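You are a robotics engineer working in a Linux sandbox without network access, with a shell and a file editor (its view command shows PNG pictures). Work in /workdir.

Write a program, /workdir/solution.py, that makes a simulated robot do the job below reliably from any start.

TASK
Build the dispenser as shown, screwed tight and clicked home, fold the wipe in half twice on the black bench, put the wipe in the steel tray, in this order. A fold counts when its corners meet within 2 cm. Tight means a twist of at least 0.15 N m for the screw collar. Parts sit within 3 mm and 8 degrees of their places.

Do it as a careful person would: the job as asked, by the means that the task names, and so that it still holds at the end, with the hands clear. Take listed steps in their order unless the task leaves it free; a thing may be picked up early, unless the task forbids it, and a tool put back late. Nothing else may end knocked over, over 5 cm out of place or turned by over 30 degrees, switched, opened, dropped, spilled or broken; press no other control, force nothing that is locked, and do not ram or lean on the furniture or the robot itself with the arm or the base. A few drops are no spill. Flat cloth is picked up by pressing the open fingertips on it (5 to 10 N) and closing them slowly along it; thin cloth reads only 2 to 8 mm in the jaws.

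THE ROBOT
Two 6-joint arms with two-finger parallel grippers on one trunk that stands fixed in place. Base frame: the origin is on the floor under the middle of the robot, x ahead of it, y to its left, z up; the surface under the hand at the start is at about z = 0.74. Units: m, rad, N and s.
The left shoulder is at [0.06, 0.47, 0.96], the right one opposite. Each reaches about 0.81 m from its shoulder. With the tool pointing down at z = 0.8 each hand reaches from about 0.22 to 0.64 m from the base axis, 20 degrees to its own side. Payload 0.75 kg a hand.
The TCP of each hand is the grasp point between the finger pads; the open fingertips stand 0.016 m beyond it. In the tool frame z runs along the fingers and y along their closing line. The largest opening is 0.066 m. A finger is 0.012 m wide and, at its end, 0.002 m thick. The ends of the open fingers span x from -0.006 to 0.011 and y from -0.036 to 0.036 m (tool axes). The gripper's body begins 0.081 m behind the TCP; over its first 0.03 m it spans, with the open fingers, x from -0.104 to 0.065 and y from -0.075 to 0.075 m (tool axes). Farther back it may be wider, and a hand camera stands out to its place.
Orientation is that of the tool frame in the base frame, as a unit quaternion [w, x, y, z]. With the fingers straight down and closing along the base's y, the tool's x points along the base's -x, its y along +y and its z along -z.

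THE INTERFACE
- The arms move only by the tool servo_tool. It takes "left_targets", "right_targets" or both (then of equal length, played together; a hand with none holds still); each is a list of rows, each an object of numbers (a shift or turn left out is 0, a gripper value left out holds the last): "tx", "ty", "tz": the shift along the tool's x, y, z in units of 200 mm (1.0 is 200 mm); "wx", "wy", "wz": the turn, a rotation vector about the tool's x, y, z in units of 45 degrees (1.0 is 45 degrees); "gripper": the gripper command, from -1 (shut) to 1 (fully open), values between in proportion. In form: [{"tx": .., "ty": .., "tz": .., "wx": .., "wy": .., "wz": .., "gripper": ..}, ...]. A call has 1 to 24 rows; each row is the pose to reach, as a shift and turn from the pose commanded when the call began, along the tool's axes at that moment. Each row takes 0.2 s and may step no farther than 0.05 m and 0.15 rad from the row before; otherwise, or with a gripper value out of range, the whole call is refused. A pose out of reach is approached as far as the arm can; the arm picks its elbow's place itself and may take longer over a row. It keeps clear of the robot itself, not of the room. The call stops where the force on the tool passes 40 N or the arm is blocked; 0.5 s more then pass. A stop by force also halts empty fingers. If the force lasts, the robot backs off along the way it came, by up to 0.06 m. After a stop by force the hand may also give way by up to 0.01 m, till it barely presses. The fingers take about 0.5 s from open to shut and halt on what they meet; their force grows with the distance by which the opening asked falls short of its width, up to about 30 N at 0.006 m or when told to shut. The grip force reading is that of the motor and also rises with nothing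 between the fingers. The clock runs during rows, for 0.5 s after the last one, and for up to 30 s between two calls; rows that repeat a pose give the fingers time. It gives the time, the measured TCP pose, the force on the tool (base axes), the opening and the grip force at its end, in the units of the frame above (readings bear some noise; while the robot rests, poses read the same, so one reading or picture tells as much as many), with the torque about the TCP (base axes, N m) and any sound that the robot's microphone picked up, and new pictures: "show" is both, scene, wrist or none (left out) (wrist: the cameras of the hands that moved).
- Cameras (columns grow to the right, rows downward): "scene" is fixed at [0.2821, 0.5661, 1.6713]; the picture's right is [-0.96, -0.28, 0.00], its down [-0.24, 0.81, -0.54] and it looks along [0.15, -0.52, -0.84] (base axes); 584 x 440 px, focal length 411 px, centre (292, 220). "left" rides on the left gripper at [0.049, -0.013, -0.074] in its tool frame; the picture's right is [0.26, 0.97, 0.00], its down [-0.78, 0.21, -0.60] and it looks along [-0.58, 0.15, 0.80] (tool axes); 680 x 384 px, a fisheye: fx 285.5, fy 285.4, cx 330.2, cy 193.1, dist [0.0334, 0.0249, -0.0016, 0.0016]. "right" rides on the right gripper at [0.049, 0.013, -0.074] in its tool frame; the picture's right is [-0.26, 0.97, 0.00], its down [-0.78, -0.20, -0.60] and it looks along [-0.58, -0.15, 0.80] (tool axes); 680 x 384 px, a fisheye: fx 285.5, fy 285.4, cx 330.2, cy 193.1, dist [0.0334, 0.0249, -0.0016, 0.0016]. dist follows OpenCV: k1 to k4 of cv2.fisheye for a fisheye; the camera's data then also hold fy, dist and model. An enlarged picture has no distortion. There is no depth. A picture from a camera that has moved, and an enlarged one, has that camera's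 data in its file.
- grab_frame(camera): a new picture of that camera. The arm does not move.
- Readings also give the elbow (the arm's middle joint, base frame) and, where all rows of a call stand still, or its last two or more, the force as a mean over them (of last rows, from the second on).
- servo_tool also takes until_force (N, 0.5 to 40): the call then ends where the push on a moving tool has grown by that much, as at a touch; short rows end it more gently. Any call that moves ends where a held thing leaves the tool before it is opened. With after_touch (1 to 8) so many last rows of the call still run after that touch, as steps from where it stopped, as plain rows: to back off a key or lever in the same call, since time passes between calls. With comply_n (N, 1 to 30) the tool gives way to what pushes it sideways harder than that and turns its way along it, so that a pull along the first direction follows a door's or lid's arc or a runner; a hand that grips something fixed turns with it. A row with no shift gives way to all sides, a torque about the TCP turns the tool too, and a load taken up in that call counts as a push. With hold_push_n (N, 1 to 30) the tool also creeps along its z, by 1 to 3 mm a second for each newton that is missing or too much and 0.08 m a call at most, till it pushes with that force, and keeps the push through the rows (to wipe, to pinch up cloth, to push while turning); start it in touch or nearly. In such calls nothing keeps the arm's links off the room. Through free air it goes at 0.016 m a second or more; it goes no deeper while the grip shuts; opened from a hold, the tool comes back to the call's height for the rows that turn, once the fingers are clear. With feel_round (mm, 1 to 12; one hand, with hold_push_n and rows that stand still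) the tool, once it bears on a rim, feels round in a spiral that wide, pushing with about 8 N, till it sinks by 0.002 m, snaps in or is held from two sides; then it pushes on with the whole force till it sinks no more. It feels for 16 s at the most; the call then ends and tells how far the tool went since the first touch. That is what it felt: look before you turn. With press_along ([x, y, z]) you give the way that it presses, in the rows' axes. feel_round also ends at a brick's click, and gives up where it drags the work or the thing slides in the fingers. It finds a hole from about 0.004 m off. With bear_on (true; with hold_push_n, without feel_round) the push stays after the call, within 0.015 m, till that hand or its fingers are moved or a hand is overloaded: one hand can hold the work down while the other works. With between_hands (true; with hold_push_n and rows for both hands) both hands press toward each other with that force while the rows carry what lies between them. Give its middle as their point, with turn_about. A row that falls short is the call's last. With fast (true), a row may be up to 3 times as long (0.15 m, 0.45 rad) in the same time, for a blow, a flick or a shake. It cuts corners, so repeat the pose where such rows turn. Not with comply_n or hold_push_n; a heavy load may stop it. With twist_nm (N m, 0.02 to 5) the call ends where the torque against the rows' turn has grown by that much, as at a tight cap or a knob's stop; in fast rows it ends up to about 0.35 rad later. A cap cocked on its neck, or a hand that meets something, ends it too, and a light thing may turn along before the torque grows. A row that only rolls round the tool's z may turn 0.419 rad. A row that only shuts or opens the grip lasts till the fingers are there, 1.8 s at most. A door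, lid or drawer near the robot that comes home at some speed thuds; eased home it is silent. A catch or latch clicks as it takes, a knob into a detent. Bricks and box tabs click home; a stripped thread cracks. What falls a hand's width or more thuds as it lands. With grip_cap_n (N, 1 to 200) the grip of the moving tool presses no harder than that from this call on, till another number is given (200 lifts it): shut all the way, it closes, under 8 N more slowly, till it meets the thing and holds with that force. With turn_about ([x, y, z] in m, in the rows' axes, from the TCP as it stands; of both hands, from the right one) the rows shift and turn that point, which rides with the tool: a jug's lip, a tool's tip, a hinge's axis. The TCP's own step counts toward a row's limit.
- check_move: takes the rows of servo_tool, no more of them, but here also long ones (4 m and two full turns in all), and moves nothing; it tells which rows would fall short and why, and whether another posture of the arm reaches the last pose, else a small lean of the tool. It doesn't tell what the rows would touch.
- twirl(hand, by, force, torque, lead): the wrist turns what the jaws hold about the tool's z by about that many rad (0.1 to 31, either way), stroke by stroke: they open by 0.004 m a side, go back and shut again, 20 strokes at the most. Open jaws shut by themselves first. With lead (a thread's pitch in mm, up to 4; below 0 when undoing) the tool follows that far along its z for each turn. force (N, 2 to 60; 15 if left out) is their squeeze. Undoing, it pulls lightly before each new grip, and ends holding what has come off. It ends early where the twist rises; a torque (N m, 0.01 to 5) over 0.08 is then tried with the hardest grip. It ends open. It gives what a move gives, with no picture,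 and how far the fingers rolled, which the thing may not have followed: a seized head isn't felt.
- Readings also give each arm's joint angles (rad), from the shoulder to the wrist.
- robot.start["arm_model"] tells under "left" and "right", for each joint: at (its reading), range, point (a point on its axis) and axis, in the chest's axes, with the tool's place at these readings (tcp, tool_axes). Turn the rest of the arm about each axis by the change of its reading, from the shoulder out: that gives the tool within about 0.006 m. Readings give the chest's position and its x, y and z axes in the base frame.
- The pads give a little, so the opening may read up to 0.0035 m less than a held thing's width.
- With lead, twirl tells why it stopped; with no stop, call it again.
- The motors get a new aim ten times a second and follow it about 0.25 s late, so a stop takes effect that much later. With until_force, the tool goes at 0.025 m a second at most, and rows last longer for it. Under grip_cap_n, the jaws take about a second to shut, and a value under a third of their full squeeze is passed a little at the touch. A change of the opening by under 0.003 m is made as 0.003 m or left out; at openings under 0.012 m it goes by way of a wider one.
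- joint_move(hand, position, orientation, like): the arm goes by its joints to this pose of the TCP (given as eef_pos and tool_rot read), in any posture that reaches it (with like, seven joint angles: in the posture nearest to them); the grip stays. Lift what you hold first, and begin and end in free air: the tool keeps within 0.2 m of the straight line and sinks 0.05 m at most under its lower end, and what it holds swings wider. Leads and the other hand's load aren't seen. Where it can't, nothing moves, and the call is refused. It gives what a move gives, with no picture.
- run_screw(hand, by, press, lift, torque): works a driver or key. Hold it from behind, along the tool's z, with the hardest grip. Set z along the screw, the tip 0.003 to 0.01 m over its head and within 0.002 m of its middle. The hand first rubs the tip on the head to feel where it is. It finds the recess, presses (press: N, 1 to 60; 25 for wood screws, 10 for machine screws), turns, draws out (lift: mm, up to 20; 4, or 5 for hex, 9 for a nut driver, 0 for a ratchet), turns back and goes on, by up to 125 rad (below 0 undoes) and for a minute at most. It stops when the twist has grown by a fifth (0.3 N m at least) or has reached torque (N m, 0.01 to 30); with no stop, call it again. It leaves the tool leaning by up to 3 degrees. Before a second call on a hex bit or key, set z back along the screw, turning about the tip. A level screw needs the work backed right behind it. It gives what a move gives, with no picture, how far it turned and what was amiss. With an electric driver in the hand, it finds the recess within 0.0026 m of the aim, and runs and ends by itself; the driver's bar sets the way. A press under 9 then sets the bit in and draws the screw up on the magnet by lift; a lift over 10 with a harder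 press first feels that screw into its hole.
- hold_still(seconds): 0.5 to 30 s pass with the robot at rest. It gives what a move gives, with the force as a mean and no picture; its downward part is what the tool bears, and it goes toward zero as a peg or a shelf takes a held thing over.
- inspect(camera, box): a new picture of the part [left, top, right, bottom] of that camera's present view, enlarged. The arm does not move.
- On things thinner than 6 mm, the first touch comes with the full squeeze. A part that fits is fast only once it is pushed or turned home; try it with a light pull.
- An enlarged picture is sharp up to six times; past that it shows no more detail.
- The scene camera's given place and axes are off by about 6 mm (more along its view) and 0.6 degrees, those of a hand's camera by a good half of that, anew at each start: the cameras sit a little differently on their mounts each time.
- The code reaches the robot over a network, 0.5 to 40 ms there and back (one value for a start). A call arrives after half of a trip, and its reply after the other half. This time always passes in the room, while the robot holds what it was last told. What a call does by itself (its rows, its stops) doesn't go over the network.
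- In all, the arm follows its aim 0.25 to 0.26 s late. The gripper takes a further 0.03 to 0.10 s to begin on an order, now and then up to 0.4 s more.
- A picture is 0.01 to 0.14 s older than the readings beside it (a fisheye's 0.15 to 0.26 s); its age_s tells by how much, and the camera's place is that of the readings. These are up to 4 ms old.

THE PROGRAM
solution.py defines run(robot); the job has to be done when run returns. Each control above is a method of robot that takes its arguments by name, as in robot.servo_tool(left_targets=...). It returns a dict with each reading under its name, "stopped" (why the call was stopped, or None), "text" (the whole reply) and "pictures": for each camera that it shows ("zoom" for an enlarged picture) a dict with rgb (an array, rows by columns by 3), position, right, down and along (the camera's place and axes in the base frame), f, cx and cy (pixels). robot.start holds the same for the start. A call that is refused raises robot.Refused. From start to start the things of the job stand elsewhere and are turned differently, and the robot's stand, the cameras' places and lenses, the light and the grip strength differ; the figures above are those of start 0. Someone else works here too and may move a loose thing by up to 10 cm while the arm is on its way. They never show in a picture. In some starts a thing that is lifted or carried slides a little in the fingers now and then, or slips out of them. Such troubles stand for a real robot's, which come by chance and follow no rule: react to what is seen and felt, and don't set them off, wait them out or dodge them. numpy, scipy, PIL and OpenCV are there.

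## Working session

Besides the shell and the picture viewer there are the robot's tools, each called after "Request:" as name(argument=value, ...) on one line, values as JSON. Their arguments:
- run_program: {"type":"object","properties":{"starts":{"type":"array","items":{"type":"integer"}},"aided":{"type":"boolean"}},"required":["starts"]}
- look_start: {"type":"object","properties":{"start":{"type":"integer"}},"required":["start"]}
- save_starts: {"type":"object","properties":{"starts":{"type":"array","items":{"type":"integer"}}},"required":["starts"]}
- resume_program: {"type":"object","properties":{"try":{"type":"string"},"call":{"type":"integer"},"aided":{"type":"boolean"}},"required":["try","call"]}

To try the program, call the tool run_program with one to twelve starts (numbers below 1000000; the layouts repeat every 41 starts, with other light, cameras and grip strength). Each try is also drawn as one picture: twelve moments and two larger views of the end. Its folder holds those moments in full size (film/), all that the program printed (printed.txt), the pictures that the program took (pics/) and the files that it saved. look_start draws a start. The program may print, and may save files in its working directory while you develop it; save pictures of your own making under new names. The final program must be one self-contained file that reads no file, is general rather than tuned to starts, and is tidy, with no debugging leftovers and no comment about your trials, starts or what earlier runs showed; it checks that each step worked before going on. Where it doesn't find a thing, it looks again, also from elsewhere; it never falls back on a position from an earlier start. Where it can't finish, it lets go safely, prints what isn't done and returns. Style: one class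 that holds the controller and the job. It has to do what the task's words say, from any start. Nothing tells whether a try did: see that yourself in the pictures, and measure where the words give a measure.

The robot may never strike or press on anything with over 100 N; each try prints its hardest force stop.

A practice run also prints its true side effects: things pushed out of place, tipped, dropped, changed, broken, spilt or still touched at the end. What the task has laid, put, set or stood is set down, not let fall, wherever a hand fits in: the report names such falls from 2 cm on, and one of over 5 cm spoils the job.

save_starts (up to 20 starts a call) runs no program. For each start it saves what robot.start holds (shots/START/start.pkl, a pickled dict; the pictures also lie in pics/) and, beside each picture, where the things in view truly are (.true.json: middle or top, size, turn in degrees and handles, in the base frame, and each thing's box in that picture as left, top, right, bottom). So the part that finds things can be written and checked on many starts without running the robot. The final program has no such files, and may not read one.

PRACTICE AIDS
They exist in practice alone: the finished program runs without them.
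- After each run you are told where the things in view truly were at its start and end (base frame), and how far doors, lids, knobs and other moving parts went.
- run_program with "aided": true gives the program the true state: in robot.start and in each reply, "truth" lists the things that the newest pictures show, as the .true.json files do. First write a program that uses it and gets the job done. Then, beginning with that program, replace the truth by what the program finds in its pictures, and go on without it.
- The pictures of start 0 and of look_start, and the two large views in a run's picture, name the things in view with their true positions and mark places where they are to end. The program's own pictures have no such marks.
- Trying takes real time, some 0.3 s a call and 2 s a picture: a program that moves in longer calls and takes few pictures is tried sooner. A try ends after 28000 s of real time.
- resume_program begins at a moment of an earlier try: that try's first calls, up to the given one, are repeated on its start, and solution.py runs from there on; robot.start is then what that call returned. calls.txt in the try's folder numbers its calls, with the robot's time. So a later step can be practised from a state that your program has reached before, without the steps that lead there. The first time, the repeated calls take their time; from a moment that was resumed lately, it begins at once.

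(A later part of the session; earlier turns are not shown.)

```bash
cd /workdir && cat tmp/e3.sh; for s in 2 4 5 7 8 9 10 12 15 18 47; do echo "== $s"; grep -h -E "PLAN|OUTLINE" runs/038_start$s/*.txt | grep -v calls | cut -c1-170 | head -7; done; ls runs/038_start8 | head -80; cat dev/plan3.py
```

```text
r=$1;shift;pat=$1;shift
for s in ${@:-0 3 5 9 18 7 8 10 16 4 15 2}; do echo "== $s"; grep -E "$pat" runs/${r}_start$s/log.txt | cut -d' ' -f3- | sed 's/, / /g' | cut -c1-150; done
== 2
26 69s OUTLINE [ 0.365 -0.195] [ 0.666 -0.161] [0.628 0.139] [0.325 0.104] [0.303 0.302 0.305 0.302] [0.303 0.303 0.303 0.302] True
27 69s PLAN 1 31.8 l3.4 r0.8 ((566 151 0) (351 -64 0) (454 -166 0) (668 48 0))
80 161s OUTLINE [0.541 0.125] [ 0.325 -0.079] [ 0.425 -0.193] [0.652 0.029] [0.297 0.151 0.318 0.146] [0.303 0.145 0.303 0.145] True
81 161s PLAN 2 23.2 l8.0 r11.1 ((444 38 0) (543 -68 0) (433 -172 0) (334 -66 0))
144 281s OUTLINE [0.456 0.044] [ 0.549 -0.074] [ 0.429 -0.165] [ 0.329 -0.041] [150.5 151.5 159.2 152.4] [145.  151.5 145.  151.5] True
165 312s OUTLINE [0.456 0.043] [ 0.549 -0.074] [ 0.428 -0.166] [ 0.329 -0.042] [149.9 151.5 158.8 152.4] [150.5 151.5 159.2 152.4] True
165 312s PLAN 3 1.9 r0.6 
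== 4
26 69s OUTLINE [ 298.5 -176.6] [ 0.603 -0.172] [0.594 0.13 ] [288.2 123.7] [0.304 0.302 0.306 0.301] [0.304 0.303 0.304 0.301] True
27 69s PLAN 1 23.8 l2.8 r1.0 ((569 161 0) (307 9 0) (379 -116 0) (642 35 0))
86 166s OUTLINE [0.558 0.145] [286.4  11.8] [ 0.348 -0.123] [0.634 0.021] [0.302 0.149 0.32  0.145] [0.303 0.145 0.303 0.145] True
87 166s PLAN 2 18.1 l8.2 r7.4 ((435 90 0) (499 -40 0) (363 -106 0) (299 24 0))
142 280s OUTLINE [0.43  0.105] [ 0.474 -0.043] [ 0.338 -0.081] [283.1  65.3] [155.  141.1 156.7 152.2] [145.  151.5 145.  151.5] True
163 311s OUTLINE [0.43  0.106] [ 0.475 -0.042] [ 0.339 -0.082] [282.8  64.7] [154.4 141.4 157.6 153.1] [155.  141.1 156.7 152.2] True
163 311s PLAN 3 2.1 r0.6 
== 5
26 69s OUTLINE [ 0.354 -0.131] [ 0.656 -0.143] [0.665 0.159] [0.36  0.169] [0.302 0.302 0.305 0.3  ] [0.303 0.302 0.304 0.3  ] True
27 69s PLAN 1 26.9 l2.5 r1.0 ((570 158 0) (308 6 0) (381 -119 0) (643 32 0))
82 161s OUTLINE [0.538 0.158] [283.7  -2.2] [ 0.361 -0.132] [0.625 0.045] [0.301 0.151 0.318 0.142] [0.303 0.145 0.303 0.145] False
82 161s OUTLINE [ 0.361 -0.132] [0.625 0.045] [0.538 0.158] [283.7  -2.2] [0.318 0.142 0.301 0.151] [0.302 0.302 0.305 0.3  ] False
91 173s OUTLINE [0.539 0.158] [282.9  -2.5] [ 0.361 -0.132] [0.626 0.045] [0.302 0.151 0.318 0.142] [0.303 0.145 0.303 0.145] True
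92 173s PLAN 9 41.0 l0.5 l0.5 ((570 158 0) (308 6 0) (381 -119 0) (643 32 0))
112 213s OUTLINE [0.564 0.152] [0.3   0.005] [ 0.372 -0.128] [0.644 0.036] [0.302 0.151 0.318 0.142] [0.303 0.145 0.303 0.145] True
== 7
26 70s OUTLINE [ 288.3 -159.9] [ 0.591 -0.151] [0.577 0.149] [273.9 138.9] [0.302 0.3   0.304 0.299] [0.303 0.303 0.303 0.303] True
27 70s PLAN 1 29.0 l3.8 r0.9 ((559 117 0) (297 -35 0) (369 -160 0) (632 -9 0))
85 164s OUTLINE [0.548 0.107] [290.7 -43.3] [ 0.362 -0.175] [ 0.631 -0.009] [0.298 0.15  0.317 0.143] [0.303 0.145 0.303 0.145] True
86 164s PLAN 9 40.9 l0.8 l1.2 ((559 97 0) (297 -55 0) (369 -180 0) (632 -29 0))
113 212s OUTLINE [0.568 0.096] [ 0.305 -0.051] [ 0.375 -0.184] [ 0.648 -0.023] [0.302 0.15  0.317 0.144] [0.303 0.145 0.303 0.145] False
113 212s OUTLINE [0.568 0.096] [ 0.305 -0.051] [ 0.375 -0.184] [ 0.648 -0.023] [0.302 0.15  0.317 0.144] [0.298 0.15  0.317 0.143] False
122 225s OUTLINE [0.567 0.096] [ 0.304 -0.051] [ 0.375 -0.185] [ 0.649 -0.023] [0.301 0.152 0.318 0.144] [0.303 0.145 0.303 0.145] True
== 8
26 70s OUTLINE [ 0.547 -0.114] [0.513 0.187] [211.4 155.5] [ 245.1 -142.3] [0.303 0.304 0.3   0.303] [0.302 0.302 0.303 0.303] True
27 70s PLAN 1 36.1 l2.8 r7.7 ((394 -144 0) (608 70 0) (506 172 0) (292 -42 0))
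117 238s OUTLINE [ 0.365 -0.143] [0.607 0.023] [0.517 0.166] [279.5 -18. ] [0.294 0.169 0.301 0.151] [0.303 0.145 0.303 0.145] True
118 238s PLAN 9 43.4 l0.5 l0.6 ((370 -133 0) (633 18 0) (560 144 0) (298 -7 0))
138 274s OUTLINE [ 0.351 -0.121] [0.621 0.012] [0.541 0.162] [288.8  -2.9] [0.3   0.17  0.301 0.133] [0.303 0.145 0.303 0.145] False
138 274s OUTLINE [ 0.351 -0.121] [0.621 0.012] [0.541 0.162] [288.8  -2.9] [0.3   0.17  0.301 0.133] [0.294 0.169 0.301 0.151] False
147 287s OUTLINE [ 0.35 -0.12] [0.619 0.012] [0.541 0.162] [289.2  -3.6] [0.3   0.169 0.301 0.132] [0.303 0.145 0.303 0.145] True
== 9
26 69s OUTLINE [ 0.579 -0.126] [0.609 0.176] [0.305 0.21 ] [276.5 -92.8] [0.304 0.306 0.304 0.304] [0.304 0.304 0.302 0.305] True
27 69s PLAN 1 26.3 l1.7 r0.9 ((526 187 0) (312 -27 0) (414 -129 0) (628 85 0))
79 157s OUTLINE [0.52  0.189] [294.5 -15.8] [ 0.393 -0.133] [0.629 0.082] [0.304 0.153 0.32  0.153] [0.303 0.145 0.303 0.145] True
80 157s PLAN 2 20.8 l7.1 r11.1 ((418 98 0) (515 -10 0) (403 -111 0) (306 -4 0))
135 266s OUTLINE [0.408 0.095] [ 0.524 -0.017] [ 0.41  -0.117] [287.9   0.9] [161.2 151.6 169.7 152.4] [145.  151.5 145.  151.5] True
156 297s OUTLINE [0.412 0.095] [ 0.524 -0.021] [ 0.408 -0.119] [290.4   2.8] [161.2 152.2 169.6 152.4] [161.2 151.6 169.7 152.4] True
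156 297s PLAN 3 1.8 r0.6 
== 10
26 69s OUTLINE [ 0.607 -0.141] [0.611 0.161] [0.307 0.167] [ 0.304 -0.133] [0.302 0.304 0.3   0.302] [0.304 0.303 0.303 0.303] True
27 69s PLAN 1 25.1 l3.2 r0.9 ((568 134 0) (305 -18 0) (378 -143 0) (640 8 0))
85 164s OUTLINE [0.556 0.115] [ 0.302 -0.041] [ 0.374 -0.168] [0.645 0.001] [0.298 0.146 0.319 0.145] [0.303 0.145 0.303 0.145] True
86 164s PLAN 2 19.5 l7.3 r10.3 ((482 70 0) (558 -54 0) (429 -133 0) (353 -10 0))
146 280s OUTLINE [0.471 0.093] [ 0.562 -0.039] [ 0.42  -0.113] [0.338 0.022] [160.3 159.9 158.  151. ] [145.  151.5 145.  151.5] True
167 310s OUTLINE [0.472 0.094] [ 0.562 -0.038] [ 0.421 -0.113] [0.338 0.021] [159.8 160.  157.4 152.1] [160.3 159.9 158.  151. ] True
167 310s PLAN 3 1.3 r0.6 
== 12
26 70s OUTLINE [ 232.  -146.6] [ 0.534 -0.119] [0.502 0.181] [199.1 152. ] [0.303 0.302 0.304 0.3  ] [0.304 0.303 0.304 0.302] True
27 70s PLAN 1 30.9 l2.6 r2.2 ((396 -129 0) (611 86 0) (508 188 0) (294 -26 0))
86 173s OUTLINE [ 0.362 -0.101] [0.6   0.082] [0.512 0.203] [274.3   6.4] [0.301 0.15  0.309 0.138] [0.303 0.145 0.303 0.145] True
87 173s PLAN 9 44.3 l0.3 l0.4 ((396 -129 0) (611 86 0) (508 188 0) (294 -26 0))
114 219s OUTLINE [ 0.389 -0.124] [0.606 0.086] [0.505 0.195] [290.9 -26.2] [0.302 0.149 0.308 0.139] [0.303 0.145 0.303 0.145] True
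115 219s PLAN 9 43.6 l0.5 l0.6 ((396 -149 0) (611 66 0) (508 168 0) (294 -46 0))
133 253s OUTLINE [ 0.4   -0.144] [0.608 0.074] [0.502 0.179] [297.3 -50.1] [0.301 0.149 0.308 0.139] [0.303 0.145 0.303 0.145] True
== 15
26 69s OUTLINE [ 0.317 -0.205] [ 0.62  -0.188] [0.6   0.112] [294.9  95. ] [0.303 0.301 0.306 0.301] [0.304 0.302 0.302 0.302] False
35 82s OUTLINE [ 0.316 -0.205] [ 0.62  -0.189] [0.6   0.113] [294.6  95.6] [0.305 0.302 0.306 0.301] [0.304 0.302 0.302 0.302] True
36 82s PLAN 1 28.9 l3.4 r0.9 ((574 131 0) (311 -21 0) (384 -147 0) (646 5 0))
100 184s OUTLINE [0.566 0.128] [ 0.301 -0.015] [ 0.37  -0.149] [0.645 0.014] [0.301 0.15  0.32  0.139] [0.303 0.145 0.303 0.145] False
100 184s OUTLINE [ 0.37  -0.149] [0.645 0.014] [0.566 0.128] [ 0.301 -0.015] [0.32  0.139 0.301 0.15 ] [0.305 0.302 0.306 0.301] False
109 197s OUTLINE [0.566 0.128] [ 0.301 -0.016] [ 0.37  -0.149] [0.648 0.014] [0.302 0.151 0.322 0.14 ] [0.303 0.145 0.303 0.145] True
110 197s PLAN 2 21.6 l7.8 r11.1 ((451 59 0) (520 -69 0) (386 -141 0) (317 -13 0))
== 18
26 69s OUTLINE [ 0.305 -0.146] [ 0.608 -0.144] [0.602 0.158] [296.5 155.7] [0.304 0.302 0.306 0.302] [0.304 0.303 0.303 0.303] True
27 69s PLAN 1 24.3 l3.2 r0.9 ((571 135 0) (308 -16 0) (381 -142 0) (643 10 0))
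80 158s OUTLINE [0.544 0.158] [281.2   6.5] [ 0.353 -0.127] [0.624 0.041] [0.303 0.151 0.319 0.142] [0.303 0.145 0.303 0.145] False
80 158s OUTLINE [ 0.353 -0.127] [0.624 0.041] [0.544 0.158] [281.2   6.5] [0.319 0.142 0.303 0.151] [0.304 0.302 0.306 0.302] False
89 170s OUTLINE [0.546 0.16 ] [278.9   7.6] [ 0.353 -0.127] [0.626 0.042] [0.307 0.153 0.321 0.143] [0.303 0.145 0.303 0.145] True
90 170s PLAN 9 37.9 l0.5 l0.8 ((571 135 0) (308 -16 0) (381 -142 0) (643 10 0))
110 210s OUTLINE [0.573 0.134] [ 0.306 -0.012] [ 0.377 -0.148] [0.651 0.014] [0.304 0.153 0.319 0.143] [0.303 0.145 0.303 0.145] True
== 47
26 56s OUTLINE [ 0.4   -0.336] [ 0.702 -0.351] [ 0.711 -0.05 ] [ 0.446 -0.042] [0.302 0.301 0.265 0.298] [0.304 0.302 0.304 0.301] False
35 69s OUTLINE [ 0.398 -0.335] [ 0.7   -0.351] [ 0.712 -0.052] [ 0.407 -0.035] [0.302 0.299 0.306 0.3  ] [0.304 0.302 0.304 0.301] True
36 69s PLAN 1 58.7 l2.4 r1.9 ((348 -101 0) (610 -253 0) (683 -127 0) (420 25 0))
88 181s OUTLINE [ 0.352 -0.104] [ 0.6  -0.27] [ 0.692 -0.145] [0.436 0.026] [0.299 0.155 0.308 0.155] [0.303 0.145 0.303 0.145] True
89 181s PLAN 9 54.0 r0.3 r0.3 r0.4 r0.6 ((393 -236 0) (685 -158 0) (648 -17 0) (355 -96 0))
110 216s OUTLINE [ 0.363 -0.185] [ 0.655 -0.236] [ 0.691 -0.086] [ 0.391 -0.036] [0.296 0.154 0.304 0.151] [0.303 0.145 0.303 0.145] False
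110 216s OUTLINE [ 0.363 -0.185] [ 0.655 -0.236] [ 0.691 -0.086] [ 0.391 -0.036] [0.296 0.154 0.304 0.151] [0.299 0.155 0.308 0.155] False
calls.txt
film
film.png
log.txt
pics
printed.txt
solution.py
t00.pkl
t00_wipe.jpg
t01_found.jpg
t02.pkl
t02_corner.jpg
t03.pkl
t03_corner.jpg
t04.pkl
t04_corner.jpg
t05.pkl
t05_corner.jpg
t06.pkl
t06_corner.jpg
t07.pkl
t07_corner.jpg
t08.pkl
t08_corner.jpg
t09.pkl
t09_corner.jpg
t10.pkl
t10_corner.jpg
t11.pkl
t11_corner.jpg
t12.pkl
t12_corner.jpg
t13.pkl
t13_corner.jpg
t14_down.jpg
t15_laid.jpg
t16.pkl
t16_wipe.jpg
t17_found.jpg
t18_slid.jpg
t19.pkl
t19_wipe.jpg
t20.pkl
t20_wipe.jpg
t21_found.jpg
t22.pkl
t22_corner.jpg
t23.pkl
t23_corner.jpg
t24.pkl
t24_corner.jpg
t25.pkl
t25_corner.jpg
t26.pkl
t26_wipe.jpg
t27_found.jpg
t28_slid.jpg
t29.pkl
t29_wipe.jpg
t30_found.jpg
t31_slid.jpg
t32.pkl
t32_wipe.jpg
t33_found.jpg
t34.pkl
t34_corner.jpg
t35.pkl
t35_corner.jpg
t36.pkl
t36_corner.jpg
t37.pkl
t37_corner.jpg
t38_down.jpg
t39_laid.jpg
t40_smooth.jpg
t41.pkl
t41_wipe.jpg
t42_found.jpg
t43.pkl
t43_wipe.jpg
def built(j):
    for n in STEPS:
        j.places.pop(n);j.set_place('stem' if n=='pump' else n,j.seats(n)[0])
def main(j,robot):
    j.begin();built(j);j.map_room();t=time.time();j.rate_sites();t1=time.time();p=j.plan_first_fold(j.wipe,100)
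    f=lambda P:(P[:,:2]*1000).round().astype(int).tolist()
    g=lambda p:' '.join('%s%s%.1f'%(r.arm.name[0],'oi'[int(np.cos(r.yaw-j.bisector(r.source))<0)],r.cost) for r in p.routes)
    out=[j.layout,'%.0f+%.0fs'%(t1-t,time.time()-t1),len(j.sites),sum(s.cost<np.inf for s in j.sites),'%.0f'%j.sites[0].cost]
    if p.cost<np.inf:
        out+=['%.1f'%p.cost,g(p),'turn %.0f'%np.degrees(p.routes[0].turn),f(p.result[:2])]
        q=j.plan_second_fold(p.result,100);s=j.plan_slide(p.result,min(100,q.cost))
        if s.cost<q.cost:
            d=offset(j.halved_pose(p.result),j.halved_pose(s.result),HALVED.mean(0))
            out+=['SLIDE',s.routes[0].arm.name,(d[:2]*1000).round(),round(np.degrees(d[5])),f(s.result[:2])];q=j.plan_second_fold(s.result,100)
        out+=[g(q),f(q.result)]
    print(*out)
```

```bash
cd /workdir && ls -t tmp/*.py | head -20; cat tmp/land.py; cat tools/pool2.py | head -60; cat tools/dry.py | head -60; grep -l "pkl" tmp/*.py tools/*.py
```

```text
tmp/lay2.py
tmp/reg2.py
tmp/land.py
tmp/fin.py
tmp/edit38c.py
tmp/edit38b.py
tmp/edit38.py
tmp/60_build_037.py
tmp/06_parts_037.py
tmp/70_wipe_037.py
tmp/p3.py
tmp/edit37.py
tmp/06_parts_036.py
tmp/70_wipe_036.py
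tmp/pool.py
tmp/06_parts_035.py
tmp/70_wipe_035.py
tmp/lk.py
tmp/p35.py
tmp/06_parts_034.py
import sys;sys.path.insert(0,'tools')
from pool2 import *
for run in sys.argv[1:]:
  for R in load(run):
    r=R[1]
    if len(r['seen'])<2:continue
    L=open('runs/%s_start%s/log.txt'%tuple(R['id'].split('/'))).read().split('\n')
    g=lambda k:[list(map(int,m)) for m in re.findall(r'bend (\d+) (\d+) yaw (-?\d+) (-?\d+) (-?\d+)',[l for l in L if 'stances '+k in l][0])]
    h,l=g('hang'),g('land')
    p=[x for x in L if 'PLAN 1' in x][0].split('((')[1].split(')')[:2]
    print('%-7s'%R['id'],' '.join('%s%+.1f%s'%(q['arm'],q['lean'],'f' if q['flip'] else 's' if abs(q['skew'])>2 else ' ') for q in r['p'][:2]),np.round(r['w'][0],1),'hang',' '.join('%4d %4d'%tuple(x[3:]) for x in h),' land',' '.join('%4d %4d'%tuple(x[3:]) for x in l),' ->',' '.join('(%3d %3d)'%tuple(x['truth'][0][:2]) for x in r['seen'][:2] if x['truth']),p[0][:-2],p[1][:-2])
import re,sys,glob,pickle,numpy as np
np.set_printoptions(precision=1,suppress=True,linewidth=220)
def tup(s):return [np.array(list(map(float,t.split()))) for t in re.findall(r'\(([-\d. ]+)\)',s)]
def load(run):
    out=[]
    for d in sorted(glob.glob(f'/workdir/runs/{run}_start*'),key=lambda d:int(d.split('start')[1])):
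        L=open(d+'/log.txt').read().split('\n');ph=0;R={'id':run+'/'+d.split('start')[1],1:dict(p=[],seen=[],at=[],st={},w=[]),2:dict(p=[],seen=[],at=[],st={},w=[]),3:dict(p=[],seen=[],at=[],st={},w=[]),9:dict(p=[],seen=[],at=[],st={},w=[])}
        for l in L:
            w=l.split(' ',2)[-1]
            if w.startswith('PLAN'):ph=int(w.split()[1])
            if not ph:continue
            r=R[ph]
            if w.startswith('SEEN'):
                t=tup(w);n=int(w.split('#')[1]);r['seen'].append(dict(miss=t[0],truth=t[1:],n=n,blunt=float(w.split('blunt')[1].split()[0])))
            if w.startswith('stance '):
                s=r['seen'].pop();C=pickle.load(open(d+'/t%02d.pkl'%s['n'],'rb'))['corner'];b=C[:,0]+C[:,1]
                yaw=float(w.split('yaw')[1].split()[0]);rel=(yaw-np.degrees(np.arctan2(b[1],b[0]))+90)%360-90
                flip=rel>90;sk=(rel-180*flip)*np.sign(np.linalg.det(C))
                r['p'].append(dict(arm=w.split()[1][0],skew=sk,flip=flip,lean=float(w.split('lean')[1].split()[0]),seen=s,C=C))
            if w.startswith('touch') and r['p'] and not r['at']:
                v=np.array(list(map(float,re.findall(r'\[([^\]]+)\]',w)[1].split())));r['p'][-1]['err']=v@r['p'][-1]['C'][:3,:3]
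            if w.startswith('WIDTHS'):r['w'].append([float(x)*1000 for x in w.split()[1:]])
            if w.startswith('AT'):r['at'].append(tup(w))
            if w.startswith('STACK'):r['st'].setdefault(w.split()[2],[]).append(np.array(tup(w)))
        out.append(R)
    return out
if __name__=='__main__':
  for run in sys.argv[2:]:
    for R in load(run):
        r=R[int(sys.argv[1])]
        if not r['p'] or 'laid' not in r['st']:continue
        s=' '.join('%s%s sk%+3.0f ln%+.1f'%(p['arm'],'f' if p['flip'] else ' ',p['skew'],p['lean']) for p in r['p'][:2])+' w '+str(np.round(sum(r['w'],[]),1))
        if sys.argv[1]=='1':print('%-7s'%R['id'],s,'n',len(r['seen'])//2,*[x['truth'][0][:2] for x in r['seen'][:2] if x['truth']],'->',*[x[1] for x in r['st']['laid'][:2]])
        elif 'smooth' in r['st']:
            S=r['st']['smooth'][0];tip=r['at'][0][0]
            print('%-7s'%R['id'],s,'B-tip',(S[0]-tip)[:2],'I-tip',(S[0]+S[2]-tip)[:2],'O-tip',(S[0]+S[3]-tip)[:2],'A',S[1][:2])
"""Run solution.py against a crude stand-in robot, to catch coding slips."""
import sys,os,pickle,runpy,numpy as np,copy,shutil
from scipy.spatial.transform import Rotation as R
class Robot:
    class Refused(Exception):pass
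    def __init__(s,n):
        s.start=pickle.load(open(f'/workdir/shots/{n}/start.pkl','rb'));s.st={k:v for k,v in s.start.items() if k!='pictures'}
        import json,glob
        t=json.load(open(glob.glob(f'/workdir/shots/{n}/pics/*scene*.true.json')[0]));s.truth=s.start['truth']=t if isinstance(t,list) else t.get('things',t.get('truth'))
        s.T={a:s.pose(s.st[a+'_eef_pos'],s.st[a+'_tool_rot']) for a in('left','right')};s.T0=copy.deepcopy(s.T)
    def pose(s,p,q):
        T=np.eye(4);T[:3,3]=p;T[:3,:3]=R.from_quat([*q[1:],q[0]]).as_matrix();return T
    def reply(s,**more):
        for a,T in s.T.items():
            q=R.from_matrix(T[:3,:3]).as_quat();s.st[a+'_eef_pos']=T[:3,3].tolist();s.st[a+'_tool_rot']=[q[3],*q[:3]]
        return dict(s.st,stopped=None,text='',truth=s.truth,**more)
    def servo_tool(s,left_targets=None,right_targets=None,**o):
        if left_targets and right_targets:assert len(left_targets)==len(right_targets)
        for a,rows in(('left',left_targets),('right',right_targets)):
            if not rows:continue
            assert len(rows)<=24;last=np.eye(4)
            for r in rows:
                S=np.eye(4);S[:3,3]=[r.get(k,0)*.2 for k in('tx','ty','tz')];S[:3,:3]=R.from_rotvec([r.get(k,0)*np.pi/4 for k in('wx','wy','wz')]).as_matrix()
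                D=np.linalg.inv(last)@S;last=S
                if max(np.linalg.norm(D[:3,3])/.05,R.from_matrix(D[:3,:3]).magnitude()/.15)>(3 if o.get('fast') else 1):raise s.Refused('long row')
                if 'gripper' in r:s.st[a+'_grip_width']=max(0.002,(r['gripper']+1)*.033)
            s.T[a]=s.T[a]@last
        s.st['clock']+=0.5+0.2*len(left_targets or right_targets)
        return s.reply()
    def hold_still(s,seconds):s.st['clock']+=seconds;return s.reply()
    def joint_move(s,hand,position,orientation,like):s.T[hand]=s.pose(position,orientation);return s.reply()
    def pic(s,c):
        p=dict(s.start['pictures'][c])
        if c in s.T:
            D=s.T[c]@np.linalg.inv(s.T0[c]);p['position']=D[:3,:3]@p['position']+D[:3,3]
            for k in('right','down','along'):p[k]=D[:3,:3]@p[k]
        return p
    def grab_frame(s,camera):return s.reply(pictures={camera:s.pic(camera)})
    def inspect(s,camera,box):return s.reply(pictures={'zoom':s.pic(camera)})
if __name__=='__main__':
    d='/workdir/tmp/dry/'+sys.argv[1];shutil.rmtree(d,ignore_errors=True);os.makedirs(d);os.chdir(d)
    g={};exec(compile(open('/workdir/solution.py').read(),'/workdir/solution.py','exec'),g);J=g['DispenserJob'];old=J.find_wipe
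    def find_wipe(j,*a,**k):
        w=j.outlines[0].copy()
        try:old(j,*a,**k)
        except g['Unfinished']:pass
        j.outlines=[w];return w
    J.find_wipe=find_wipe;oc=J.find_corner;ot=J.find_tray
    def find_corner(j,*a,**k):oc(j,*a,**k);return np.zeros(3)
    def find_tray(j):
        t=j.places['tray']
        try:ot(j)
        except g['Mishap']:pass
        j.places['tray']=t;j.map_room()
    J.find_corner=find_corner;J.find_tray=find_tray
    g['run'](Robot(int(sys.argv[1])))
tmp/an1.py
tmp/an2.py
tmp/an3.py
tmp/an4.py
tmp/an5.py
tmp/an6.py
tmp/an7.py
tmp/an8.py
tmp/c1.py
tmp/c3.py
tmp/e3.py
tmp/e5.py
tmp/e6.py
tmp/f1.py
tmp/f2.py
tmp/g1.py
tmp/lk.py
tmp/p3.py
tmp/s1.py
tmp/s2.py
tmp/st1.py
tmp/v1.py
tools/ba.py
tools/cache.py
tools/dry.py
tools/lay.py
tools/off.py
tools/pool2.py
```

```bash
cd /workdir && cat tmp/lk.py; cat tools/off.py; python tmp/land.py 036 037 038; python tools/pool2.py 1 036 037 038
```

```text
import sys,pickle,glob,numpy as np,cv2
sys.path.insert(0,'tools');from core import *
import dry
run,tag=sys.argv[1:3];ims=[]
for s in [int(a) for a in sys.argv[3:]] or [0,3,5,9,18,7,8,10,16,4,15,2]:
    d=pickle.load(open(f'runs/{run}_start{s}/t{tag}.pkl','rb'));j=DispenserJob(dry.Robot(s%41))
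    v=Record(**d['views'][0]);v.arm=getattr(j,v.arm);im=cv2.imdecode(v.rgb,1)[...,::-1].copy()
    u=j.project(v,d['centre']);k=3;box=np.array([u[0]-66,u[1]-50])
    o=cv2.warpAffine(im,np.array([[k,0,-k*box[0]],[0,k,-k*box[1]]]),(400,300),flags=cv2.INTER_CUBIC)
    for p in d['own']:cv2.circle(o,tuple(((j.project(v,p)-box)*k).round().astype(int).tolist()),3,(0,0,255),1)
    cv2.drawMarker(o,(198,150),(0,255,0),0,8)
    c=v.pose[:3,3]
    cv2.putText(o,f"{s} {(apply(inverse(d['corner']),c)*1000).round()}",(3,14),0,0.5,(0,255,255));ims.append(o)
while len(ims)%4:ims.append(ims[0]*0)
cv2.imwrite('tmp/m.jpg',np.vstack([np.hstack(ims[i:i+4]) for i in range(0,len(ims),4)]))
import sys,pickle,json,time; sys.path.insert(0,'/workdir/tools')
import core
from core import *
np.set_printoptions(precision=4,suppress=True,linewidth=200)
def job(path):
    st=pickle.load(open(path,'rb'));return DispenserJob(Record(start=st))
def draw(j,view,items,scale=1,im=None,others=()):
    if im is None: im=cv2.resize(view.rgb[...,::-1].clip(0,255).astype(np.uint8),None,fx=scale,fy=scale,interpolation=cv2.INTER_AREA if scale<1 else cv2.INTER_CUBIC).copy()
    for form,T in items:
        e=j.edges(view,form,T,others)
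        if not len(e.points):continue
        px,n=j.edge_pixels(view,e,T)
        for p,o in zip(px,e.outline): cv2.circle(im,tuple(np.round(((p+.5)*scale-.5)*16).astype(int).tolist()),14,(0,255,255) if o else (255,0,255),-1,cv2.LINE_AA,4)
    return im
def grid(ims,cols,out):
    ims=list(ims);h=max(i.shape[0] for i in ims);w=max(i.shape[1] for i in ims)
    ims=[np.pad(i,((0,h-i.shape[0]),(0,w-i.shape[1]),(0,0))) for i in ims]
    while len(ims)%cols:ims.append(ims[0]*0)
    cv2.imwrite(out,np.vstack([np.hstack(ims[i:i+cols]) for i in range(0,len(ims),cols)]))
STARTS=[1,2,5,6,8,10,11,12,13,14,16,19]
NAMES=dict(bottle='dispenser bottle',pump='dispenser pump',sleeve='travel lock sleeve',collar='screw collar',dish='pump dish',cover='dust cover',wipe='wipe',tray='steel tray',stand='pump stand',leaflet='dispenser leaflet')
def survey(s,run='010'):
    d=f'/workdir/runs/{run}_start{s}/';j=job(d+'start.pkl');log=pickle.load(open(d+'log.pkl','rb'));T={}
    for l in [j.robot.start]+log:T.update({t['name']:t for t in l['truth']})
    return j,[j.make_view(getattr(j,l['arm']),l['pic']) for l in log],dict({k:T.get(v) for k,v in NAMES.items()},nest=None)
def tview(path):
    """path of a tNN_*.jpg -> job, view, record"""
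    import os,glob,io
    d=os.path.dirname(path);j=state(sorted(glob.glob(d+'/state_*.pkl'))[0]);t=pickle.load(open(d+'/'+os.path.basename(path).split('_')[0]+'.pkl','rb'))
    v=Record(**t['view']);del v.smooth;v.arm=getattr(j,v.arm);v.arm.errors=t['errors'];v.rgb=cv2.imdecode(v.rgb,1).astype(np.float32);t['others']=[(FORMS[k],T) for k,T in t['others']];return j,v,t
def state(path):
    class U(pickle.Unpickler):
        def persistent_load(s,k):return FORMS[k]
    j=DispenserJob.__new__(DispenserJob);vars(j).update(U(open(path,'rb')).load());j.note=j.trace=j.probe=lambda *a:None;return j
036/0   l-0.1  r-0.1  [1.8 1.8] hang   32   11    0   21  land   85   21   11   11  -> ( 15   2) ( -4  -1) 525 145  (311 -69
036/1   l-0.1  r-0.1  [1.8 1.8] hang  -52   30   59   17  land    8   13   87   -1  -> ( 32   4) ( 12  -4) 306 -18  (569 -170
036/2   l-0.1  r-0.1  [2.2 2.1] hang   53   11  -21   21  land  106   21   11   11  -> ( 35   9) ( 22  -5) 566 131  (351 -84
036/3   l-0.1  r-0.1  [2.2 1.8] hang   42   21    0   21  land   85   21   11   11  -> ( 30  -5) ( 21   6) 524 129  (310 -85
036/8   l-0.5s r-0.2s [2.5 1.2] hang   59   17  -39   23  land  100    6    7   13  -> ( 34 -33) (-25  40) 573 138  (310 -13
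036/11  l+0.0  r-0.1  [1.8 2. ] hang  -55   84   46   10  land    2   33   80   12  -> ( 22   7) ( 51   2) 322 -122  (584 -274
036/12  l-0.1  r-0.3s [1.1 2.2] hang -106   21    0   21  land  -11   11  -11   11  -> (-16  40) ( 55 -32) 396 -129  (611 86
036/13  l+0.2  r-0.1  [1.9 1.5] hang   26   40   -4   14  land   80   10   -4   14  -> ( -5  12) (  6 -10) 484 69  (405 -223
036/14  l+0.1  r-0.1  [2.1 1.8] hang   53   11  -11   32  land  106    0   11   11  -> ( 35  68) ( -5 -22) 587 141  (372 -73
036/16  l-0.1  r-0.1  [2. 2.] hang   59   17  -31   35  land  100    6    7   13  -> (  6   9) (-10  -7) 571 141  (308 -10
036/19  l+0.0  r-0.1  [1.9 2.2] hang   53   11    0   21  land  106   21   11   11  -> (  1   6) ( -8  -6) 564 127  (350 -87
036/47  l+0.5  r+0.1f [1.9 2.1] hang  -55   84   41  -11  land   -3   54   69  -29  -> (-26  23) (  1 -21) 348 -121  (610 -273
037/41  l-0.1  r-0.1  [2.2 1.6] hang   32   11    0   21  land   85   21   11   11  -> (  1  14) (  3 -13) 526 145  (312 -69
037/44  l-0.1  r-0.1  [2.2 1.9] hang   32   11    0   21  land   74   11   11   11  -> ( -2  15) (  1 -14) 524 150  (309 -65
037/46  l-0.1  r-0.1  [1.8 1.6] hang   21   21    0   42  land   64    0   11   11  -> (  8  16) (  8 -16) 528 189  (313 -25
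037/49  l-0.4s r-0.3s [2.4 2.1] hang   59   17  -39   23  land  100    6    7   13  -> ( 64  25) (  5   3) 572 138  (310 -13
037/50  l-0.1  r-0.1  [2.2 2. ] hang   32   11  -11   32  land   74   11   11   11  -> ( 70  31) ( 13  -2) 526 187  (311 -27
037/52  l+0.1  r-0.1  [1.9 2.1] hang  -63   71   33    2  land   -5   20   67    4  -> ( 14   9) ( 29  -7) 302 -122  (564 -273
037/53  l-0.1  r-0.3s [0.9 2.6] hang -106   21    0   21  land    0   21  -11   11  -> ( -7  29) ( 87  -8) 396 -129  (610 86
037/55  l+0.1  r-0.1  [2.1 1.8] hang   53   11  -11   32  land  106    0   11   11  -> (  9   6) (  4  -5) 586 142  (372 -73
037/57  l-0.1  r-0.1  [2.2 1.5] hang   32   11    0   21  land   85   21   11   11  -> ( 66  20) ( 15   2) 525 152  (311 -62
037/58  l-0.1  r-0.1  [2.1 1.5] hang   59   17  -18   28  land  113   14    7   13  -> ( 13   5) ( 12  -5) 571 115  (308 -36
037/60  l+0.0  r-0.1  [2. 2.] hang   53   11  -11   32  land   95   11    0   21  -> (  6   9) (-15  -7) 563 147  (349 -67
038/2   l-0.1  r-0.1  [1.9 2. ] hang   53   11  -11   32  land   95   11   11   11  -> (  1  24) (  2 -22) 566 151  (351 -64
038/4   l-0.1  r-0.1  [2.5 2. ] hang   46   10  -31   35  land   87   -1    7   13  -> (  2  15) ( -5 -14) 569 161  (307 9
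038/5   l-0.1  r-0.1  [1.7 2.2] hang   46   10  -31   35  land   87   -1    7   13  -> (-16  25) ( -6 -25) 570 158  (308 6
038/7   l-0.1  r-0.1  [1.9 1.9] hang   59   17  -18   28  land  100    6    7   13  -> (  0  19) (  0 -18) 559 117  (297 -35
038/8   l-0.1  r-0.3s [1.9 1.9] hang -106   21    0   21  land  -11   11  -11   11  -> (-24  24) ( 46 -17) 394 -144  (608 70
038/9   l-0.1  r-0.1  [1.5 1.9] hang   32   11  -11   32  land   74   11   11   11  -> ( 30  14) ( -7   0) 526 187  (312 -27
038/10  l-0.1  r-0.1  [2.2 2.2] hang   59   17  -39   23  land  100    6    7   13  -> ( 18  16) ( 22 -15) 568 134  (305 -18
038/12  l-0.1  r-0.1  [1.8 1.7] hang -106   21    0   21  land  -11   11   11   11  -> (  4   6) ( 40  -3) 396 -129  (611 86
038/14  l+0.1  r-0.1  [2.1 2.1] hang   53   11    0   42  land  106   21   11   11  -> ( 33  17) ( -1  -4) 587 161  (372 -53
038/15  l-0.1  r-0.1  [1.9 1.9] hang   59   17  -11   41  land  100    6    7   13  -> (  9   5) (  0  -5) 574 131  (311 -21
038/18  l-0.1  r-0.1  [1.7 1.7] hang   59   17  -31   35  land  100    6    7   13  -> (-25  12) (-32 -11) 571 135  (308 -16
038/47  l+0.5  r+0.1f [1.9 1.6] hang  -35   89   41  -11  land   10   46   69  -29  -> (  5   0) (-14   1) 348 -101  (610 -253
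036/0   l  sk +0 ln-0.1 r  sk -0 ln-0.1 w [1.8 1.8] n 2 [15.  2.] [-4. -1.] -> [4. 1. 1.] [5. 9. 2.]
036/1   l  sk -0 ln-0.1 r  sk +0 ln-0.1 w [1.8 1.8] n 2 [32.  4.] [12. -4.] -> [ 1. -2.  0.] [1. 9. 1.]
036/2   l  sk +0 ln-0.1 r  sk +0 ln-0.1 w [2.2 2.1] n 2 [35.  9.] [22. -5.] -> [ 6.  8. 14.] [0. 0. 0.]
036/3   l  sk -0 ln-0.1 r  sk +0 ln-0.1 w [2.2 1.8] n 2 [30. -5.] [21.  6.] -> [-1.  6. 15.] [-1.  7.  2.]
036/8   l  sk-11 ln-0.5 r  sk-11 ln-0.2 w [2.5 1.2] n 6 [ 34. -33.] [-25.  40.] -> [-22.  34.   0.] [ 27. -22.   0.]
036/11  l  sk +0 ln+0.0 r  sk +0 ln-0.1 w [1.8 2. ] n 2 [22.  7.] [51.  2.] -> [-2.  7.  0.] [6. 6. 2.]
036/12  l  sk +0 ln-0.1 r  sk-11 ln-0.3 w [1.1 2.2] n 5 [-16.  40.] [ 55. -32.] -> [ 17. -12.   0.] [-47.  41.   0.]
036/13  l  sk +0 ln+0.2 r  sk -0 ln-0.1 w [1.9 1.5] n 2 [-5. 12.] [  6. -10.] -> [-2.  9. 16.] [4. 9. 3.]
036/14  l  sk +0 ln+0.1 r  sk -0 ln-0.1 w [2.1 1.8] n 2 [35. 68.] [ -5. -22.] -> [ 22. -23.  -4.] [-6. 40.  0.]
036/16  l  sk -0 ln-0.1 r  sk +0 ln-0.1 w [2. 2.] n 2 [6. 9.] [-10.  -7.] -> [ 4. -1.  0.] [ 4. 10.  3.]
036/19  l  sk +0 ln+0.0 r  sk -0 ln-0.1 w [1.9 2.2] n 2 [1. 6.] [-8. -6.] -> [0. 4. 1.] [4. 6. 3.]
036/47  l  sk +0 ln+0.5 rf sk -0 ln+0.1 w [1.9 2.1] n 2 [-26.  23.] [  1. -21.] -> [1. 0. 8.] [ 3. 15.  1.]
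037/41  l  sk +0 ln-0.1 r  sk -0 ln-0.1 w [2.2 1.6] n 2 [ 1. 14.] [  3. -13.] -> [4. 4. 4.] [ 7. 11.  1.]
037/44  l  sk -0 ln-0.1 r  sk -0 ln-0.1 w [2.2 1.9] n 2 [-2. 15.] [  1. -14.] -> [-5. 11.  6.] [14.  7.  1.]
037/46  l  sk +0 ln-0.1 r  sk +0 ln-0.1 w [1.8 1.6] n 2 [ 8. 16.] [  8. -16.] -> [3. 7. 1.] [13.  4.  1.]
037/49  l  sk-11 ln-0.4 r  sk-11 ln-0.3 w [2.4 2.1] n 4 [64. 25.] [5. 3.] -> [18.  3.  1.] [21. 17.  0.]
037/50  l  sk -0 ln-0.1 r  sk +0 ln-0.1 w [2.2 2. ] n 4 [70. 31.] [13. -2.] -> [-8.  5.  0.] [-3.  5.  0.]
037/52  l  sk -0 ln+0.1 r  sk -0 ln-0.1 w [1.9 2.1] n 2 [14.  9.] [29. -7.] -> [-1.  4.  0.] [2. 7. 1.]
037/53  l  sk +0 ln-0.1 r  sk-11 ln-0.3 w [0.9 2.6 1.5] n 5 [-7. 29.] [87. -8.] -> [ 1. 52. 10.] [-7.  6.  0.]
037/55  l  sk -0 ln+0.1 r  sk +0 ln-0.1 w [2.1 1.8] n 2 [9. 6.] [ 4. -5.] -> [-7.  0. 11.] [ 8. 11.  1.]
037/57  l  sk -0 ln-0.1 r  sk -0 ln-0.1 w [2.2 1.5] n 3 [66. 20.] [15.  2.] -> [-1.  4. 11.] [-21.  13.   0.]
037/58  l  sk -0 ln-0.1 r  sk -0 ln-0.1 w [2.1 1.5] n 2 [13.  5.] [12. -5.] -> [-3. 15. 13.] [2. 2. 1.]
037/60  l  sk -0 ln+0.0 r  sk +0 ln-0.1 w [2. 2.] n 2 [6. 9.] [-15.  -7.] -> [-3.  7.  5.] [4. 6. 1.]
038/2   l  sk -0 ln-0.1 r  sk -0 ln-0.1 w [1.9 2. ] n 2 [ 1. 24.] [  2. -22.] -> [-4.  9.  7.] [11.  2.  1.]
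038/4   l  sk -0 ln-0.1 r  sk -0 ln-0.1 w [2.5 2. ] n 2 [ 2. 15.] [ -5. -14.] -> [1. 6. 8.] [11. 15.  1.]
038/5   l  sk -0 ln-0.1 r  sk -0 ln-0.1 w [1.7 2.2] n 2 [-16.  25.] [ -6. -25.] -> [3. 9. 3.] [16.  1.  2.]
038/7   l  sk +0 ln-0.1 r  sk -0 ln-0.1 w [1.9 1.9] n 2 [ 0. 19.] [  0. -18.] -> [8. 2. 4.] [ 9.  9. 11.]
038/8   l  sk -0 ln-0.1 r  sk -6 ln-0.3 w [1.9 1.9] n 4 [-24.  24.] [ 46. -17.] -> [43.  6.  1.] [-48.  25.  18.]
038/9   l  sk -0 ln-0.1 r  sk +0 ln-0.1 w [1.5 1.9] n 2 [30. 14.] [-7.  0.] -> [-12. -18.   7.] [19. 13.  1.]
038/10  l  sk -0 ln-0.1 r  sk -0 ln-0.1 w [2.2 2.2] n 2 [18. 16.] [ 22. -15.] -> [2. 3. 4.] [3. 4. 1.]
038/12  l  sk -0 ln-0.1 r  sk +0 ln-0.1 w [1.8 1.7] n 2 [4. 6.] [40. -3.] -> [12.  9.  1.] [8. 9. 0.]
038/14  l  sk +0 ln+0.1 r  sk +0 ln-0.1 w [2.1 2.1] n 5 [33. 17.] [-1. -4.] -> [-11. -11.   7.] [-6. 24.  8.]
038/15  l  sk -0 ln-0.1 r  sk -0 ln-0.1 w [1.9 1.9] n 2 [9. 5.] [ 0. -5.] -> [1. 9. 2.] [4. 6. 1.]
038/18  l  sk -0 ln-0.1 r  sk +0 ln-0.1 w [1.7 1.7] n 2 [-25.  12.] [-32. -11.] -> [6. 7. 8.] [14.  3.  1.]
038/47  l  sk +0 ln+0.5 rf sk -0 ln+0.1 w [1.9 1.6] n 2 [5. 0.] [-14.   1.] -> [6. 1. 3.] [12.  8.  1.]
```

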